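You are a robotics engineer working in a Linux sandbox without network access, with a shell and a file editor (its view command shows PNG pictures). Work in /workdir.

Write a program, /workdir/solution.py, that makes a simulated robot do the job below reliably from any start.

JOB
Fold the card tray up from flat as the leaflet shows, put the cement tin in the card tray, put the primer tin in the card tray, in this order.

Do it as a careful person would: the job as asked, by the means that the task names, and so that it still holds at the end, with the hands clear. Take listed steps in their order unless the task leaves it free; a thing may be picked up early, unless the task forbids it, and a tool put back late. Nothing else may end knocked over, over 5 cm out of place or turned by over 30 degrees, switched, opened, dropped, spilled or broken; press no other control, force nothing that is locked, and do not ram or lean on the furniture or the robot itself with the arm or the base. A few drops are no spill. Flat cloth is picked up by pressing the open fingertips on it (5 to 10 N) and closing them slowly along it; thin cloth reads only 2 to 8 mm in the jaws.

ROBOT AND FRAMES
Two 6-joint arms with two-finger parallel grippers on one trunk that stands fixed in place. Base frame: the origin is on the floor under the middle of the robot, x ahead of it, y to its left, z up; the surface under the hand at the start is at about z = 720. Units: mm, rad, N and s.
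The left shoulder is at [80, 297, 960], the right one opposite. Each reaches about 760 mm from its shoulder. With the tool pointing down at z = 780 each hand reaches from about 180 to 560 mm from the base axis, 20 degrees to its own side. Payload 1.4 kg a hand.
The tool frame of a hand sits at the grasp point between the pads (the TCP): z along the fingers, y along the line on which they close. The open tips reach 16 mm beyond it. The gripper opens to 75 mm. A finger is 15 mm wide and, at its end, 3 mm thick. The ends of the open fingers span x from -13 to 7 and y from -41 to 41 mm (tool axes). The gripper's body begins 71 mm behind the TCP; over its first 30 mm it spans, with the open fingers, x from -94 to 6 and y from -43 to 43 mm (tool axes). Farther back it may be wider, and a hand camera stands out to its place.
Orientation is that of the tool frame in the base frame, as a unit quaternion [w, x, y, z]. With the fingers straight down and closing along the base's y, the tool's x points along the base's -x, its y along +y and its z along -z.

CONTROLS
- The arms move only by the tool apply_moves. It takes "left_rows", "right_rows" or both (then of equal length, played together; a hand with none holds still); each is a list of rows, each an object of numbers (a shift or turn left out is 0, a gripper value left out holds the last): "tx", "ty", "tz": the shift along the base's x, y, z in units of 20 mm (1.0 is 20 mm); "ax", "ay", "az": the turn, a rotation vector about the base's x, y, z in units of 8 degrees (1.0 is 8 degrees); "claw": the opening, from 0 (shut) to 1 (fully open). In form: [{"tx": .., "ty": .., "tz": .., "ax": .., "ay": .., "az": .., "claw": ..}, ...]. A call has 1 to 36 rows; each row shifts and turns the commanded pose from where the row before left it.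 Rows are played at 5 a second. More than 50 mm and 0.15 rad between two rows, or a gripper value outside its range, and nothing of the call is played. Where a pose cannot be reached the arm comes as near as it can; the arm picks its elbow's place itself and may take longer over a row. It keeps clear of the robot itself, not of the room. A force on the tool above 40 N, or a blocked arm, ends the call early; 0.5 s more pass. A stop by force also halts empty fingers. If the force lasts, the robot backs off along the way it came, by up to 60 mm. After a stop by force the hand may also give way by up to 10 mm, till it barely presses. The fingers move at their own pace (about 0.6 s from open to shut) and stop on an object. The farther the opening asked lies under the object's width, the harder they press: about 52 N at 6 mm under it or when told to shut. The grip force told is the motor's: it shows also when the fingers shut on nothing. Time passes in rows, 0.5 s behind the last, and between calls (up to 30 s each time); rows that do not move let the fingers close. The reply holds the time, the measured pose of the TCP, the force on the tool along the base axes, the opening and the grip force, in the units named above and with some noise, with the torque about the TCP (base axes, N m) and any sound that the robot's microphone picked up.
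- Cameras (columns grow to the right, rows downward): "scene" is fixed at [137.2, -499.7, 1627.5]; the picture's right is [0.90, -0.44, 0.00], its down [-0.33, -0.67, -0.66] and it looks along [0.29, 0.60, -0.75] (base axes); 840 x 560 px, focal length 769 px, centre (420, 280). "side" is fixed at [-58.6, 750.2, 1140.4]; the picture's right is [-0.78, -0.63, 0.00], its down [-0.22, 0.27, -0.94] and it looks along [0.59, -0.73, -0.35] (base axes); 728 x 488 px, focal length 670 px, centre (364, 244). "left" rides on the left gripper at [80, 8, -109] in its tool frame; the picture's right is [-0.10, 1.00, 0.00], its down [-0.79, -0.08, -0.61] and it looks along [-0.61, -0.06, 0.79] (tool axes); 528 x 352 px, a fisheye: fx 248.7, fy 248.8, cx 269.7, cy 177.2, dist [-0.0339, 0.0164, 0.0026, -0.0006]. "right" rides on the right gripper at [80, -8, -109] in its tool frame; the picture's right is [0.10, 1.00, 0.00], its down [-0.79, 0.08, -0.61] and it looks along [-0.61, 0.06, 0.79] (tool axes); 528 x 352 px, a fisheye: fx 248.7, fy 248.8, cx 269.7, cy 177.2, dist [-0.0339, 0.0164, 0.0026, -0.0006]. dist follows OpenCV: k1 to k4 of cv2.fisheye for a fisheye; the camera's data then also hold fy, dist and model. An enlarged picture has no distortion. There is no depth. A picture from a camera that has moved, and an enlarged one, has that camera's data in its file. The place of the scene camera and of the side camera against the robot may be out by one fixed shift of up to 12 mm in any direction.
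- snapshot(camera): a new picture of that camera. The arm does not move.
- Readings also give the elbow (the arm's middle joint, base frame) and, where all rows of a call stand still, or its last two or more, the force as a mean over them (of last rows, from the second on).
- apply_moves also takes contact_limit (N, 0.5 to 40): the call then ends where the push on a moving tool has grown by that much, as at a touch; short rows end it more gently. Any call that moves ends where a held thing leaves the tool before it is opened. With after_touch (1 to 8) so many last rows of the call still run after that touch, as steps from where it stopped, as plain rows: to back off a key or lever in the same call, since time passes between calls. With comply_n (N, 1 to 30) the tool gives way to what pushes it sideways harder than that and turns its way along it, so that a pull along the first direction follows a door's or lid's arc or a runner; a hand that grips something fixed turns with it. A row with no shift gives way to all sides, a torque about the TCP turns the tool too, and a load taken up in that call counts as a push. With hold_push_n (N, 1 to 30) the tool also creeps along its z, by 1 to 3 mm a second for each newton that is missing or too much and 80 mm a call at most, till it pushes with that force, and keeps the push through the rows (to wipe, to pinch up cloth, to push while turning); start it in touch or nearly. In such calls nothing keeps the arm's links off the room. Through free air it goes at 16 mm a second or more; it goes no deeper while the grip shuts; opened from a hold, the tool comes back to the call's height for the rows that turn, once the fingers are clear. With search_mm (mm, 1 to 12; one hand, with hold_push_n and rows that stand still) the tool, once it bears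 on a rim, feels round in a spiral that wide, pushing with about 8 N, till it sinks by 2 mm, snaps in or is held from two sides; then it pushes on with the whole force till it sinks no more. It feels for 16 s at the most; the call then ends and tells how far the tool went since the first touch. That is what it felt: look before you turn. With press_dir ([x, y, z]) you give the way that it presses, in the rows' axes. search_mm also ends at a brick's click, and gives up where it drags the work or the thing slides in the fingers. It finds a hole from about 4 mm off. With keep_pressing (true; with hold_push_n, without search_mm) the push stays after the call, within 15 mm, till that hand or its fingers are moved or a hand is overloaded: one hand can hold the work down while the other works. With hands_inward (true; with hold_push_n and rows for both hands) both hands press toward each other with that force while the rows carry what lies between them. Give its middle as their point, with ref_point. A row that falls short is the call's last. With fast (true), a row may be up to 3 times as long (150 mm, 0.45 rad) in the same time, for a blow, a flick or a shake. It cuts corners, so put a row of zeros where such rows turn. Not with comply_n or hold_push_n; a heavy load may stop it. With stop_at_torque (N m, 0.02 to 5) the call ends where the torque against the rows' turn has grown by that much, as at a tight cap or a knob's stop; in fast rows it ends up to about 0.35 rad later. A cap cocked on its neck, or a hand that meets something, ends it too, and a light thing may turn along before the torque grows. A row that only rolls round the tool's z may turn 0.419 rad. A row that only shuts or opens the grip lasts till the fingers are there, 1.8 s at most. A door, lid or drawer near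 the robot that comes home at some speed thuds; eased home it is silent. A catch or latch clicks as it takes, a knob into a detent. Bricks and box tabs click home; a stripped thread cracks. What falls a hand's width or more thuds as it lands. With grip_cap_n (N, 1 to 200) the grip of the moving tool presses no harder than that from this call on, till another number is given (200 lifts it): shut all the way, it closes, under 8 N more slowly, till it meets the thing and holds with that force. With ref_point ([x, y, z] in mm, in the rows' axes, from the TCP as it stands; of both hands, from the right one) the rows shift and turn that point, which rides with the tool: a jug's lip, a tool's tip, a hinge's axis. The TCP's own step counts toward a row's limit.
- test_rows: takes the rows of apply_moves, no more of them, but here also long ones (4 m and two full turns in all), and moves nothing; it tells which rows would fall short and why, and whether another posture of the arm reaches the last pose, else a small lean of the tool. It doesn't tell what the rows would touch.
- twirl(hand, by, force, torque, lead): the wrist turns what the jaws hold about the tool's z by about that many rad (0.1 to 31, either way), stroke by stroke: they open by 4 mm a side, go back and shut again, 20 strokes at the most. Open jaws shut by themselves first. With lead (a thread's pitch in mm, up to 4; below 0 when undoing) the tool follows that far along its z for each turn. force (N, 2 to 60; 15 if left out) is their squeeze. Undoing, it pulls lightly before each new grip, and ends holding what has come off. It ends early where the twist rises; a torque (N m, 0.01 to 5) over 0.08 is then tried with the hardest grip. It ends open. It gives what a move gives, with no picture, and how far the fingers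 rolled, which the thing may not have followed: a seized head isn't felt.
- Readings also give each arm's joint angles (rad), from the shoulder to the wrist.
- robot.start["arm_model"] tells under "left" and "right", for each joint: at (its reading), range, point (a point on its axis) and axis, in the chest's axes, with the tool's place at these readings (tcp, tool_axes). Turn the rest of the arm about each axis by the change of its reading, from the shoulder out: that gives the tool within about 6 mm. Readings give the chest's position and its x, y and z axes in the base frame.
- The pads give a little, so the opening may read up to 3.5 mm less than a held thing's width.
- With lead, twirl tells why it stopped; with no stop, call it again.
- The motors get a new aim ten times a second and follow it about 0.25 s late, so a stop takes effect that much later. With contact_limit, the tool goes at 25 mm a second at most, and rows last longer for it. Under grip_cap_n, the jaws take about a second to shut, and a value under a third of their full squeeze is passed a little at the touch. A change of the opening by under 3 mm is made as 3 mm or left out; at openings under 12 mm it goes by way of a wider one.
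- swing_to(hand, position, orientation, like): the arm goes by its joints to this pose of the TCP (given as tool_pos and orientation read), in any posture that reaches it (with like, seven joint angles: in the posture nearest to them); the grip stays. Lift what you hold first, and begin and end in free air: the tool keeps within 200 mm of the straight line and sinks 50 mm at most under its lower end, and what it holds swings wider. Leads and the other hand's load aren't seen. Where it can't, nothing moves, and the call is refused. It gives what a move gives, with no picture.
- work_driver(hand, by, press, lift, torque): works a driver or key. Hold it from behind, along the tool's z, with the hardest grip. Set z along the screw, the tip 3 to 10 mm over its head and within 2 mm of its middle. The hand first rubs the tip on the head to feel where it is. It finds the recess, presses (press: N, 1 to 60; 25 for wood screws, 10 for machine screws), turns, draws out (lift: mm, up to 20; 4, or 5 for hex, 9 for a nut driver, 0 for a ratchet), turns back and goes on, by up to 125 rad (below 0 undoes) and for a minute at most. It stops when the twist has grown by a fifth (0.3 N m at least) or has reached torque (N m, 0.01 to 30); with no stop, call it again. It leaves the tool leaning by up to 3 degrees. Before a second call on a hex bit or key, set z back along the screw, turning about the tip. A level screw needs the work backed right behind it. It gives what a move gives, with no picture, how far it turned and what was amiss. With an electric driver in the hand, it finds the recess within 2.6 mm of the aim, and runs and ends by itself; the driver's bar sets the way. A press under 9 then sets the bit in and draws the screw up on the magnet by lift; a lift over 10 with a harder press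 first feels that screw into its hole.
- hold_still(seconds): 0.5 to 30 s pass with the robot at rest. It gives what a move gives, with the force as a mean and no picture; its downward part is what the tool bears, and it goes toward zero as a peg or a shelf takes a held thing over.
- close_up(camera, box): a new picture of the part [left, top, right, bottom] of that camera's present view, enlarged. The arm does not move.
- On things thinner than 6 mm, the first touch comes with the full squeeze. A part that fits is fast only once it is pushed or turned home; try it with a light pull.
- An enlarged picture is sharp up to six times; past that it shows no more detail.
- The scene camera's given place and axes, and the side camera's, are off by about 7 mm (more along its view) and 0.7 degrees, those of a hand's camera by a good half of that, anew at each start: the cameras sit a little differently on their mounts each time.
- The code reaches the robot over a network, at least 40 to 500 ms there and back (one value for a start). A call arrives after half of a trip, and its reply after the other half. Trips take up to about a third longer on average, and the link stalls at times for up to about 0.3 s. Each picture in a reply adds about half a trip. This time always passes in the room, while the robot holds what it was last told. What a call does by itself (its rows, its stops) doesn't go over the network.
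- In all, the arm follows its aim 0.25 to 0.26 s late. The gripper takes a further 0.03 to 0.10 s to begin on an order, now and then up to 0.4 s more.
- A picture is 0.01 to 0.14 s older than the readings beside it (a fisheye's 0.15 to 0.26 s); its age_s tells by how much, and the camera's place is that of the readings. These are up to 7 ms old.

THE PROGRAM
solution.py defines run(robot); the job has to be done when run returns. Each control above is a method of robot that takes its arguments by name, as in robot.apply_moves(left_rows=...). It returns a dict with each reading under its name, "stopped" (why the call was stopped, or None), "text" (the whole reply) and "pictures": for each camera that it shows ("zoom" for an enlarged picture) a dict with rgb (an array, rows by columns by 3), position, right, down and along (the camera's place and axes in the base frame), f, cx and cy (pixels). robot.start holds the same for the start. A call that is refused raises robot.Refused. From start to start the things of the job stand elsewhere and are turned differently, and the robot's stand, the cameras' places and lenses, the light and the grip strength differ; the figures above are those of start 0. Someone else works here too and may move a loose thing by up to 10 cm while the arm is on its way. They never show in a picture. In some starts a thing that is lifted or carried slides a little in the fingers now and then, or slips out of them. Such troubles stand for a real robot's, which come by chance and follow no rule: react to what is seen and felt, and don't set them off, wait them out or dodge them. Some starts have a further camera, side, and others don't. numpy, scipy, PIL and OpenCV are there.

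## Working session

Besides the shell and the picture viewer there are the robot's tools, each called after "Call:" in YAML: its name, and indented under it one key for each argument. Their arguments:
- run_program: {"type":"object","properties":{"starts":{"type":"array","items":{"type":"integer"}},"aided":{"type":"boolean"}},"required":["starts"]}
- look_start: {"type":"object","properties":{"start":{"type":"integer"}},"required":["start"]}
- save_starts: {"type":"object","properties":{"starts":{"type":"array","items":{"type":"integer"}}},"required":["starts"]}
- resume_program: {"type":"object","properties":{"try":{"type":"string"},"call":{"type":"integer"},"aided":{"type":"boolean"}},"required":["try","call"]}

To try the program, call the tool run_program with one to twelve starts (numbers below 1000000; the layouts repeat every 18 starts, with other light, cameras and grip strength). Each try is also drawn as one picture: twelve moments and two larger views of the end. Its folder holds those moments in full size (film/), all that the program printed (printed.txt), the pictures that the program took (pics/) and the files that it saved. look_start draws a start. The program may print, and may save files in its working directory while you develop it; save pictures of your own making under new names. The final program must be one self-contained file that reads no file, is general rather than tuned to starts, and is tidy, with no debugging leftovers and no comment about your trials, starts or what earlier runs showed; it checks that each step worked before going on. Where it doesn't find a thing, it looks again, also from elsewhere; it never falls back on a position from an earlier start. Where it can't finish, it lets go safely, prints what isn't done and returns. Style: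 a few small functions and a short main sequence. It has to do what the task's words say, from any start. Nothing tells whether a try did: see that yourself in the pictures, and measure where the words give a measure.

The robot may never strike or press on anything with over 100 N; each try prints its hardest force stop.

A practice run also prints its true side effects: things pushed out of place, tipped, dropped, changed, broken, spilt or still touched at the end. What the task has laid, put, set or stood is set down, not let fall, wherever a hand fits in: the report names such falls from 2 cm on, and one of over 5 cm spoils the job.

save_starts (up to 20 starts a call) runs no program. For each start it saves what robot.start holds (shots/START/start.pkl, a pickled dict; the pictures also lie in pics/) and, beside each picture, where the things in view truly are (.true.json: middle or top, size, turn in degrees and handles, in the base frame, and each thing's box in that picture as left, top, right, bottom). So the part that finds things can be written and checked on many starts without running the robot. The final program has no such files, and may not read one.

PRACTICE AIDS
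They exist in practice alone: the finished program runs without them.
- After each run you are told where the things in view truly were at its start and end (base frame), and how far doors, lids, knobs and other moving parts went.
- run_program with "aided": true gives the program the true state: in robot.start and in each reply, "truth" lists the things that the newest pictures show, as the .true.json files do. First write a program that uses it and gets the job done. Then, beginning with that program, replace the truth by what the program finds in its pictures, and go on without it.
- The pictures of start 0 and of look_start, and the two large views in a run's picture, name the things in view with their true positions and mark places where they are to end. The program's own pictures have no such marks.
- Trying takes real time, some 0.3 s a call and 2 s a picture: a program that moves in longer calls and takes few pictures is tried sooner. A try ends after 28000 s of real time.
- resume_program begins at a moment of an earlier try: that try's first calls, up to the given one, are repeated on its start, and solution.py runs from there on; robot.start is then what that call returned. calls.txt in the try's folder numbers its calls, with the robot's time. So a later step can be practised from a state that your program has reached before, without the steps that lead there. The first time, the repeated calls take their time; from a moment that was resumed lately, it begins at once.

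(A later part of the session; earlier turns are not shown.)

```bash
cd /workdir; ls; wc -l src/*.py; ls runs | tail -20
```

```text
__pycache__
build.sh
dev
pics
runs
shots
solution.py
src
src_ctx6
start0
  151 src/a_geo.py
  228 src/b_vis.py
  283 src/c_arm.py
  609 src/d_steps.py
   86 src/hooks.py
 1357 total
061_start32
061_start34
062_start2
063_start26
064_start27
065_start20
065_start21
065_start24
065_start25
065_start28
065_start29
065_start30
065_start33
066_start31
066_start33
066_start35
066_start36
066_start37
066_start40
066_start41
```

```bash
cd /workdir; cat src/a_geo.py src/b_vis.py
```

```text
"""Fold the card tray up from flat, then stand the cement tin and the primer tin in it.

Lengths are in mm, angles in degrees. The tray's own axes are u (along it, toward the robot's left),
v (across it, toward the robot) and h (up from the counter).
"""
from contextlib import suppress
from itertools import takewhile

import cv2
import numpy as np
from numpy.lib.stride_tricks import sliding_window_view
from scipy.spatial import ConvexHull
from scipy.spatial.transform import Rotation

X, Y, Z = np.eye(3)
TABLE, CARD = 720.0, 2.5  # the counter's height and the card's thickness
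BODY = 160.0  # the robot's own body reaches forward to this x


class Trouble(Exception):
    """A step did not go as planned."""


def check(condition, trouble):
    if not condition:
        raise Trouble(trouble)


# ---------------------------------------------------------------- geometry

def unit(v):
    v = np.asarray(v, float)
    return v / (np.linalg.norm(v, axis=-1, keepdims=True) + 1e-12)


def rot(axis, angle):
    return Rotation.from_rotvec(unit(axis) * np.radians(angle)).as_matrix()


def turn_of(R):
    return np.degrees(Rotation.from_matrix(R).as_rotvec())


def axes(z, x):
    """The orientation with this z axis whose x axis lies nearest to x."""
    z = unit(z)
    x = unit(x - z * (x @ z))
    return np.stack([x, np.cross(z, x), z], 1)


def pose(R=np.eye(3), p=(0, 0, 0)):
    T = np.eye(4)
    T[:3, :3], T[:3, 3] = R, p
    return T


def apply(T, points):
    return np.asarray(points, float) @ T[:3, :3].T + T[:3, 3]


def about(point, axis, angle):
    R = rot(axis, angle)
    return pose(R, point - R @ point)


def nudge(x):
    return pose(Rotation.from_rotvec(np.radians(x[3:6])).as_matrix(), x[:3])


def up(T, height):
    return pose(p=(0, 0, height)) @ T


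def back(T, distance):
    return T @ pose(p=(0, 0, -distance))


def on_table(x, y, turn):
    return pose(rot(Z, turn), (x, y, TABLE))


# ---------------------------------------------------------------- the card

def make_panels():
    """name: (parent, point on the hinge, hinge axis, outline in the flat blank, the outline's folded sides)"""
    panels = {'floor': (None, None, None, np.array([(1, -1), (1, 1), (-1, 1), (-1, -1)]) * (108.3, 51.5), None)}
    wall = np.array([(104.8, 51.5), (104.8, 99.8), (-104.8, 99.8), (-104.8, 51.5)])
    ear = np.array([(104.8, 54.8), (147.5, 54.8), (151.5, 58.6), (151.5, 81.3), (127, 96.2), (104.8, 97.6)])
    outer = np.array([(108.3, -53), (156.3, -53), (156.3, 53), (108.3, 53)])
    top = np.array([(156.3, -48.8), (163, -48.4), (163, 48.4), (156.3, 48.8)])
    inner = np.array([(163, -48.4), (208, -45.8), (208, -10), (211, -8), (211, 8), (208, 10), (208, 45.8), (163, 48.4)])
    for s in (1, -1):
        panels['wall', s] = ('floor', 51.5 * s * Y, s * X, wall * (1, s), (0, 2, 3))
    for e in (1, -1):
        for s in (1, -1):
            panels['ear', e, s] = (('wall', s), 104.8 * e * X, -e * Y, ear * (e, s), (5,))
        panels['outer', e] = ('floor', 108.3 * e * X, -e * Y, outer * (e, 1), (1, 3))
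        panels['top', e] = (('outer', e), 156.3 * e * X, -e * Y, top * (e, 1), (1, 3))
        panels['inner', e] = (('top', e), 163 * e * X, -e * Y, inner * (e, 1), (7,))
    return panels


def make_rim(outline, folded):
    """Points along a panel's outline: their places, tangents, outward directions, and whether the side is cut."""
    corners, rows = np.c_[outline, np.zeros(len(outline))], []
    for i, (a, b) in enumerate(zip(corners, np.roll(corners, -1, 0))):
        tangent, count = unit(b - a), int(np.linalg.norm(b - a) / 4)
        outward = np.cross(tangent, Z)
        outward *= np.sign(outward @ (a - corners.mean(0)))
        rows += [(a + (b - a) * (k + 0.5) / count, tangent, outward, i not in folded) for k in range(count)]
    return [np.array(column) for column in zip(*rows)]


PANELS = make_panels()
HINGES = list(PANELS)[1:]
RIMS = {name: make_rim(*PANELS[name][3:]) for name in HINGES}
HULLS = {name: ConvexHull(panel[3]).equations for name, panel in PANELS.items()}
FRONT, BACK = WALLS = ('wall', 1), ('wall', -1)
FLAP = [('outer', 1), ('top', 1), ('inner', 1)]
FLAP_SHAPES = [(0, 0, 0), (22, 8, 4), (48, 8, 4), (48, 27, 3), (50, 57, 10), (50, 55, 33), (50, 45, 60), (90, 88, 92)]


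def panel_poses(place, angles, lift=(0, 0, 0)):
    """The pose of each panel. A panel's own frame is that of the flat blank, with z = 0 inside the card."""
    poses = {'floor': up(on_table(*place), CARD / 2) @ nudge(np.r_[0, 0, lift, 0])}
    for name in HINGES:
        parent, point, axis = PANELS[name][:3]
        poses[name] = poses[parent] @ about(point, axis, angles.get(name, 0.0))
    return poses


def outlines(poses):
    """The outline of each panel in the base frame, finely divided."""
    for name, T in poses.items():
        corners = np.c_[PANELS[name][3], np.zeros(len(PANELS[name][3]))]
        yield apply(T, np.linspace(corners, np.roll(corners, -1, 0), 8, axis=1).reshape(-1, 3))


def nearest_panel(eye, points, poses, skip):
    """For the sight line through each point, the distance to the nearest other panel, the point's being 1."""
    nearest = np.full(len(points), np.inf)
    for name, T in poses.items():
        if name != skip:
            origin, way = (eye - T[:3, 3]) @ T[:3, :3], (points - eye) @ T[:3, :3]
            s = -origin[2] / np.where(np.abs(way[:, 2]) < 1e-9, 1e-9, way[:, 2])
            spot, hull = origin[:2] + way[:, :2] * s[:, None], HULLS[name]
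            inside = (spot @ hull[:, :2].T + hull[:, 2] < 0.5).all(1) & (s > 0)
            nearest = np.where(inside, np.minimum(nearest, s), nearest)
    return nearest


# ---------------------------------------------------------------- pictures

class View:
    """A picture, balanced to the counter's white, with its lens and its pose T in the base frame."""

    def __init__(self, picture):
        self.lens = picture
        frame = np.stack([picture[key] for key in ('right', 'down', 'along')], 1)
        self.given = self.T = pose(Rotation.from_matrix(frame).as_matrix(), picture['position'])
        rgb = cv2.GaussianBlur(picture['rgb'].astype(np.float32), (0, 0), 0.7)
        grey = rgb.min(2)
        rgb *= 200 / np.median(rgb[grey >= np.percentile(grey, 80)], axis=0)
        self.red, self.green, self.blue = r, g, b = cv2.split(rgb)
        self.light = rgb.max(2)
        self.chroma = np.minimum(r, g * 1.15) - b
        self.yellow = self.chroma / (self.light + 12)
        closed = cv2.morphologyEx(self.light, cv2.MORPH_CLOSE, np.ones((7, 7)))
        self.flutes = cv2.GaussianBlur((closed - self.light) / (closed + 1), (0, 0), 1.5)
        # 1 on card, -1 on anything else that is bright, 0 in the dark, where a hand may hide the card
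        self.card = np.where(self.yellow > 0.42, 1, np.where(self.light > 100, -1, 0)).astype(np.float32)

    def pixels(self, points, T=None):
        T, lens = self.T if T is None else T, self.lens
        x, y, z = np.moveaxis((np.asarray(points, float) - T[:3, 3]) @ T[:3, :3], -1, 0)
        if lens.get('model') == 'fisheye':
            radius = np.hypot(x, y) + 1e-9
            angle = np.minimum(np.arctan2(radius, z), 2.0)
            s = angle * np.polyval([*lens['dist'][::-1], 1], angle ** 2) / radius
            return np.stack([lens['cx'] + lens['f'] * x * s, lens['cy'] + lens['fy'] * y * s], -1)
        s = lens['f'] / np.maximum(z, 1e-3)
        return np.stack([lens['cx'] + x * s, lens['cy'] + y * s], -1) - 0.5

    def normals(self, points, tangent, outward):
        """Where edges lie in the picture, and their outward normals there."""
        uv = self.pixels(points)
        normal = unit(self.pixels(points + tangent) - uv)[:, ::-1] * (1, -1)
        return uv, normal * np.sign(((self.pixels(points + outward) - uv) * normal).sum(1))[:, None]

    def silhouette(self, poses):
        return fill(self.light.shape, [self.pixels(line) for line in outlines(poses)])


def sample(image, uv, outside=0.0):
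    grid = np.clip(uv, -9, 9999).astype(np.float32).reshape(-1, uv.shape[-2], 2)
    return cv2.remap(image, grid, None, cv2.INTER_LINEAR, borderValue=outside).reshape(uv.shape[:-1])


def fill(shape, polygons):
    mask = np.zeros(shape, np.uint8)
    for polygon in polygons:
        cv2.fillPoly(mask, [np.round(np.clip(polygon, -9999, 9999)).astype(np.int32)], 1)
    return mask


def table_grid(x0, x1, y0, y1, step, z):
    x, y = np.meshgrid(np.arange(x0, x1, step), np.arange(y0, y1, step))
    return np.stack([x, y, np.full(x.shape, z)], -1)


def steepest_fall(image, uv, normal, reach):
    """Along each normal, the place where the image falls most steeply, and the size of that fall."""
    steps = np.arange(-reach - 1.5, reach + 1.6, 0.5)
    line = sample(image, uv[:, None] + normal[:, None] * steps[:, None], np.nan)
    fall, steps = np.nan_to_num(line[:, :-4] - line[:, 4:]), steps[2:-2]
    best = (fall * np.exp(-0.5 * (steps / (reach + 1)) ** 2))[:, 1:-1].argmax(1) + 1
    a, b, c = (fall[np.arange(len(uv)), best + k] for k in (-1, 0, 1))
    offset = steps[best] + 0.5 * np.clip(0.5 * (a - c) / np.minimum(a - 2 * b + c, -1e-6), -1, 1)
    return uv + normal * offset[:, None], b


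def rim_matches(view, poses, reach):
    """For each panel: visible points of its outline, the edges that the picture shows for them, their normals."""
    eye, matches = view.T[:3, 3], []
    for name, (spot, tangent, outward, cut) in RIMS.items():
        T = poses[name]
        R, sight = T[:3, :3], (eye - apply(T, spot)) @ T[:3, :3]
        far, sight = np.linalg.norm(sight, axis=1), unit(sight)
        facing, pixel = (sight * outward).sum(1), far / view.lens['f']
        side = np.where(cut[:, None], Z * np.sign(sight[:, 2:]), unit(outward - sight * facing[:, None]))
        local, cut_width = spot + side * CARD / 2, np.maximum(CARD * facing / pixel, 0) * cut
        points, outward = apply(T, local), outward @ R.T
        ok = (np.abs(sight[:, 2]) > 0.15) & ((points - eye) @ view.T[:3, 2] > 0.3 * far)
        ok &= nearest_panel(eye, points, poses, name) > 1 - 1.5 / far
        beside = points + outward * np.maximum(2.5 * pixel, 3)[:, None]
        ok &= (cut_width > 1.5) | np.isinf(nearest_panel(eye, beside, poses, name))
        if ok.any():
            uv, normal = view.normals(points[ok], tangent[ok] @ R.T, outward[ok])
            edge, fall = steepest_fall(view.chroma, uv, normal, reach)
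            within, beyond = edge - 2.5 * normal, edge + normal * (cut_width[ok, None] + 3.5)
            good = (sample(view.yellow, within) > 0.38) & (fall > 0.2 * sample(view.chroma, within))
            good &= sample(view.light, beyond) > 0.45 * sample(view.light, within)
            matches.append((name, local[ok][good], edge[good], normal[good]))
    return matches


def agreement(view, poses):
    """How well the picture bears out the card's outline, from -1 to 1."""
    mask = view.silhouette(poses)
    wide, narrow = np.ones((21, 21)), np.ones((5, 5))
    inside = cv2.erode(mask, narrow) > cv2.erode(mask, wide)
    outside = cv2.dilate(mask, wide) > cv2.dilate(mask, narrow)
    votes = np.r_[view.card[inside], -view.card[outside]]
    return votes.sum() / (np.abs(votes).sum() + 100)


def flute_score(view, poses, name):
    """How much of a panel's upper cut edge falls on the dark flutes that show in cut corrugated card."""
    spot, _, outward, cut = RIMS[name]
    points = apply(poses[name], spot)
    sight = unit(view.T[:3, 3] - points)
    points = points[cut & ((sight * (outward @ poses[name][:3, :3].T)).sum(1) > 0.3)]
    return sample(view.flutes, view.pixels(np.r_[points, [view.T[:3, 3] - view.T[:3, 2]]])).sum()


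def search_card(views, place, angles, turns, step=5.0):
    """How well the card, folded by these angles, covers what looks like card, and at which rough place (x, y, turn)."""
    grid, half, best = table_grid(100, 900, -400, 850, step, TABLE), int(260 / step), (-np.inf,)
    seen = [sample(view.card, view.pixels(grid)) for view in views]
    for turn in turns:
        lines, score = list(outlines(panel_poses((*place[:2], turn), angles))), 0
        for view, card in zip(views, seen):
            eye = view.T[:3, 3]
            cast = [eye + (line - eye) * (eye[2] - TABLE) / (eye[2] - line[:, 2:]) for line in lines]
            shape = fill((2 * half + 1,) * 2, [(line[:, :2] - place[:2]) / step + half for line in cast])
            kernel = 2 * shape.astype(np.float32) - cv2.dilate(shape, np.ones((7, 7)))
            score = score + cv2.filter2D(card, -1, kernel / np.abs(kernel).sum(), borderType=cv2.BORDER_CONSTANT)
        _, top, _, (i, j) = cv2.minMaxLoc(score)
        best = max(best, (top, *grid[j, i, :2], turn))
    return best[0], best[1:]


def find_counter_edge(view, near):
    """The x of the counter's front edge, between the robot's body and the place near; nan if there is none.

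    It is the strongest long, straight fall in brightness, or a clear one just before that."""
    grid, falls = table_grid(BODY + 35 - near[0], -60, -180, 181, 1.0, 0)[::10], []
    for turn in np.arange(-4, 4.1, 0.25):
        light = np.log(sample(view.light, view.pixels(apply(on_table(*near[:2], turn), grid)), np.nan) + 10)
        outside = sliding_window_view(light[:, :-6], 12, axis=1).max(2)
        falls.append(np.percentile(np.nan_to_num(light[:, 17:] - outside), 35, axis=0))
    fall = np.max(falls, axis=0)
    clear = np.flatnonzero(fall[:fall.argmax() + 18] > max(0.11, 0.35 * fall.max()))
    if not len(clear):
        return np.nan
    first = max(0, clear[-1] - 6)
    return near[0] + grid[0, 14 + first + fall[first:clear[-1] + 1].argmax(), 0]


def finger_outline(opening):
    """Points, tangents and outward directions of the open fingers' silhouette, in tool axes."""
    y = opening / 2 + 0.57
    parts = [((6.1, y + 2.9, 13), (6.1, y + 5.0, 0), 6, Y), ((6.1, y + 5.0, 0), (6.1, y + 8.3, -15), 6, Y),
             ((6.1, y + 8.3, -15), (6.1, y + 19.1, -40), 8, Y), ((-9.5, y, 13), (-33, y, -20), 14, -Y),
             ((6.1, y + 0.9, 15.3), (6.1, y + 1.9, 15.3), 4, Z)]
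    rows = [np.array([a + np.subtract(b, a) * (k + 0.5) / count, unit(np.subtract(b, a)), outward]) * (1, side, 1)
            for side in (1, -1) for a, b, count, outward in parts for k in range(count)]
    return np.array(rows).transpose(1, 0, 2)


def fit_mount(view, tool, opening):
    """A hand camera's true pose in tool axes, from where it sees the open fingers."""
    mount, x = np.linalg.inv(tool) @ view.T, np.zeros(6)
    points, tangent, outward = finger_outline(opening)
    prior = np.diag(np.array([3, 3, 4.5, 0.2, 0.2, 0.2]) ** -2.0)
    for reach in (14, 10, 6, 3, 2):
        view.T = mount @ nudge(x)
        uv, normal = view.normals(points, tangent, outward)
        edge, fall = steepest_fall(-view.light, uv, normal, reach)
        for _ in range(3):
            misses = np.array([((view.pixels(points, mount @ nudge(x + d)) - edge) * normal).sum(1)[fall > 15]
                               for d in 0.01 * np.eye(7, 6, -1)])
            H, g = robust_terms(misses[0], (misses[1:] - misses[0]).T / 0.01, reach / 3)
            x -= np.linalg.solve(H + prior, g + prior @ x)
    return mount @ nudge(x)


def robust_terms(miss, jacobian, scale):
    """The Gauss-Newton matrix and gradient, with little weight on misses well over scale."""
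    weight = 1 / (1 + (miss / scale) ** 2) / max(scale, 1.2) ** 2
    return jacobian.T @ (jacobian * weight[:, None]), jacobian.T @ (weight * miss)


def label_colour(view, tin, distance):
    """From 0 to 1: how much each pixel looks like this tin's label, green for cement and blue for primer.

    Patches that are too wide for a tin at this distance are left out."""
    lead = view.green - np.maximum(view.red, view.blue) if tin == 'cement' else view.blue - np.maximum(view.red, view.green)
    colour = np.clip(lead / (view.light + 10) * (8 if tin == 'cement' else 5) - 0.4, 0, 1)
    disc = cv2.getStructuringElement(cv2.MORPH_ELLIPSE, (int(32 * view.lens['f'] / distance) * 2 + 1,) * 2)
    wide = cv2.morphologyEx(cv2.medianBlur(np.uint8(colour > 0.3), 9), cv2.MORPH_OPEN, disc)
    return colour * (cv2.dilate(wide, np.ones((9, 9))) == 0)


def tin_scores(view, colour, feet):
    """For a tin standing at each of these places: the colour on its label, less that right around the label."""
    toward = unit((view.T[:3, 3] - feet) * (1, 1, 0))[..., None, :]

    def mean_at(spots):
        radius, angle, height = np.array(spots, float).T[:, :, None]
        offset = radius * (toward * np.cos(np.radians(angle)) + np.cross(Z, toward) * np.sin(np.radians(angle)))
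        return sample(colour, view.pixels(feet[..., None, :] + offset + height * Z)).mean(-1)
    label = [(26, angle, height) for angle in (-62, -40, -14, 14, 40, 62) for height in (5.5, 9, 18, 28, 45, 48.5)]
    sides = [[(radius, angle, height) for radius in (27.5, 31) for height in (6, 20, 34, 47)] for angle in (-78, 78)]
    rims = [[(26, angle, height) for angle in (-45, -15, 15, 45) for height in pair] for pair in ((2, -2), (52, 56))]
    spills = np.array([mean_at(spots) for spots in sides + rims])
    return mean_at(label) - 0.6 * spills.mean(0) - 0.4 * spills.max(0)


def find_tin(view, tin, area):
    """The foot of the tin that stands within area (x0, x1, y0, y1), on the board or lower, and a score up to 1."""
    feet = table_grid(*area, 5.0, TABLE + 5).reshape(-1, 3)
    colour = label_colour(view, tin, np.linalg.norm(feet + 40 * Z - view.T[:3, 3], axis=1).min())
    foot = feet[tin_scores(view, colour, feet).argmax()]
    feet = np.concatenate([table_grid(*around(foot, 14), 1.5, TABLE + h).reshape(-1, 3) for h in range(-7, 18, 2)])
    scores = tin_scores(view, colour, feet) - 0.04 * ((feet[:, 2] - foot[2]) / 10) ** 2
    return feet[scores > scores.max() - 0.015].mean(0), scores.max()


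def shows_tin(view, foot):
    """Whether the bare metal top of a tin that stands at foot hides the card behind it."""
    top = [foot + rot(Z, angle) @ (radius, 0, h) for angle in range(0, 360, 30) for radius, h in ((8, 70), (15, 55))]
    return (sample(view.yellow, view.pixels(top), 1) < 0.4).mean() > 0.8


def around(point, half):
    return point[0] - half, point[0] + half, point[1] - half, point[1] + half
```

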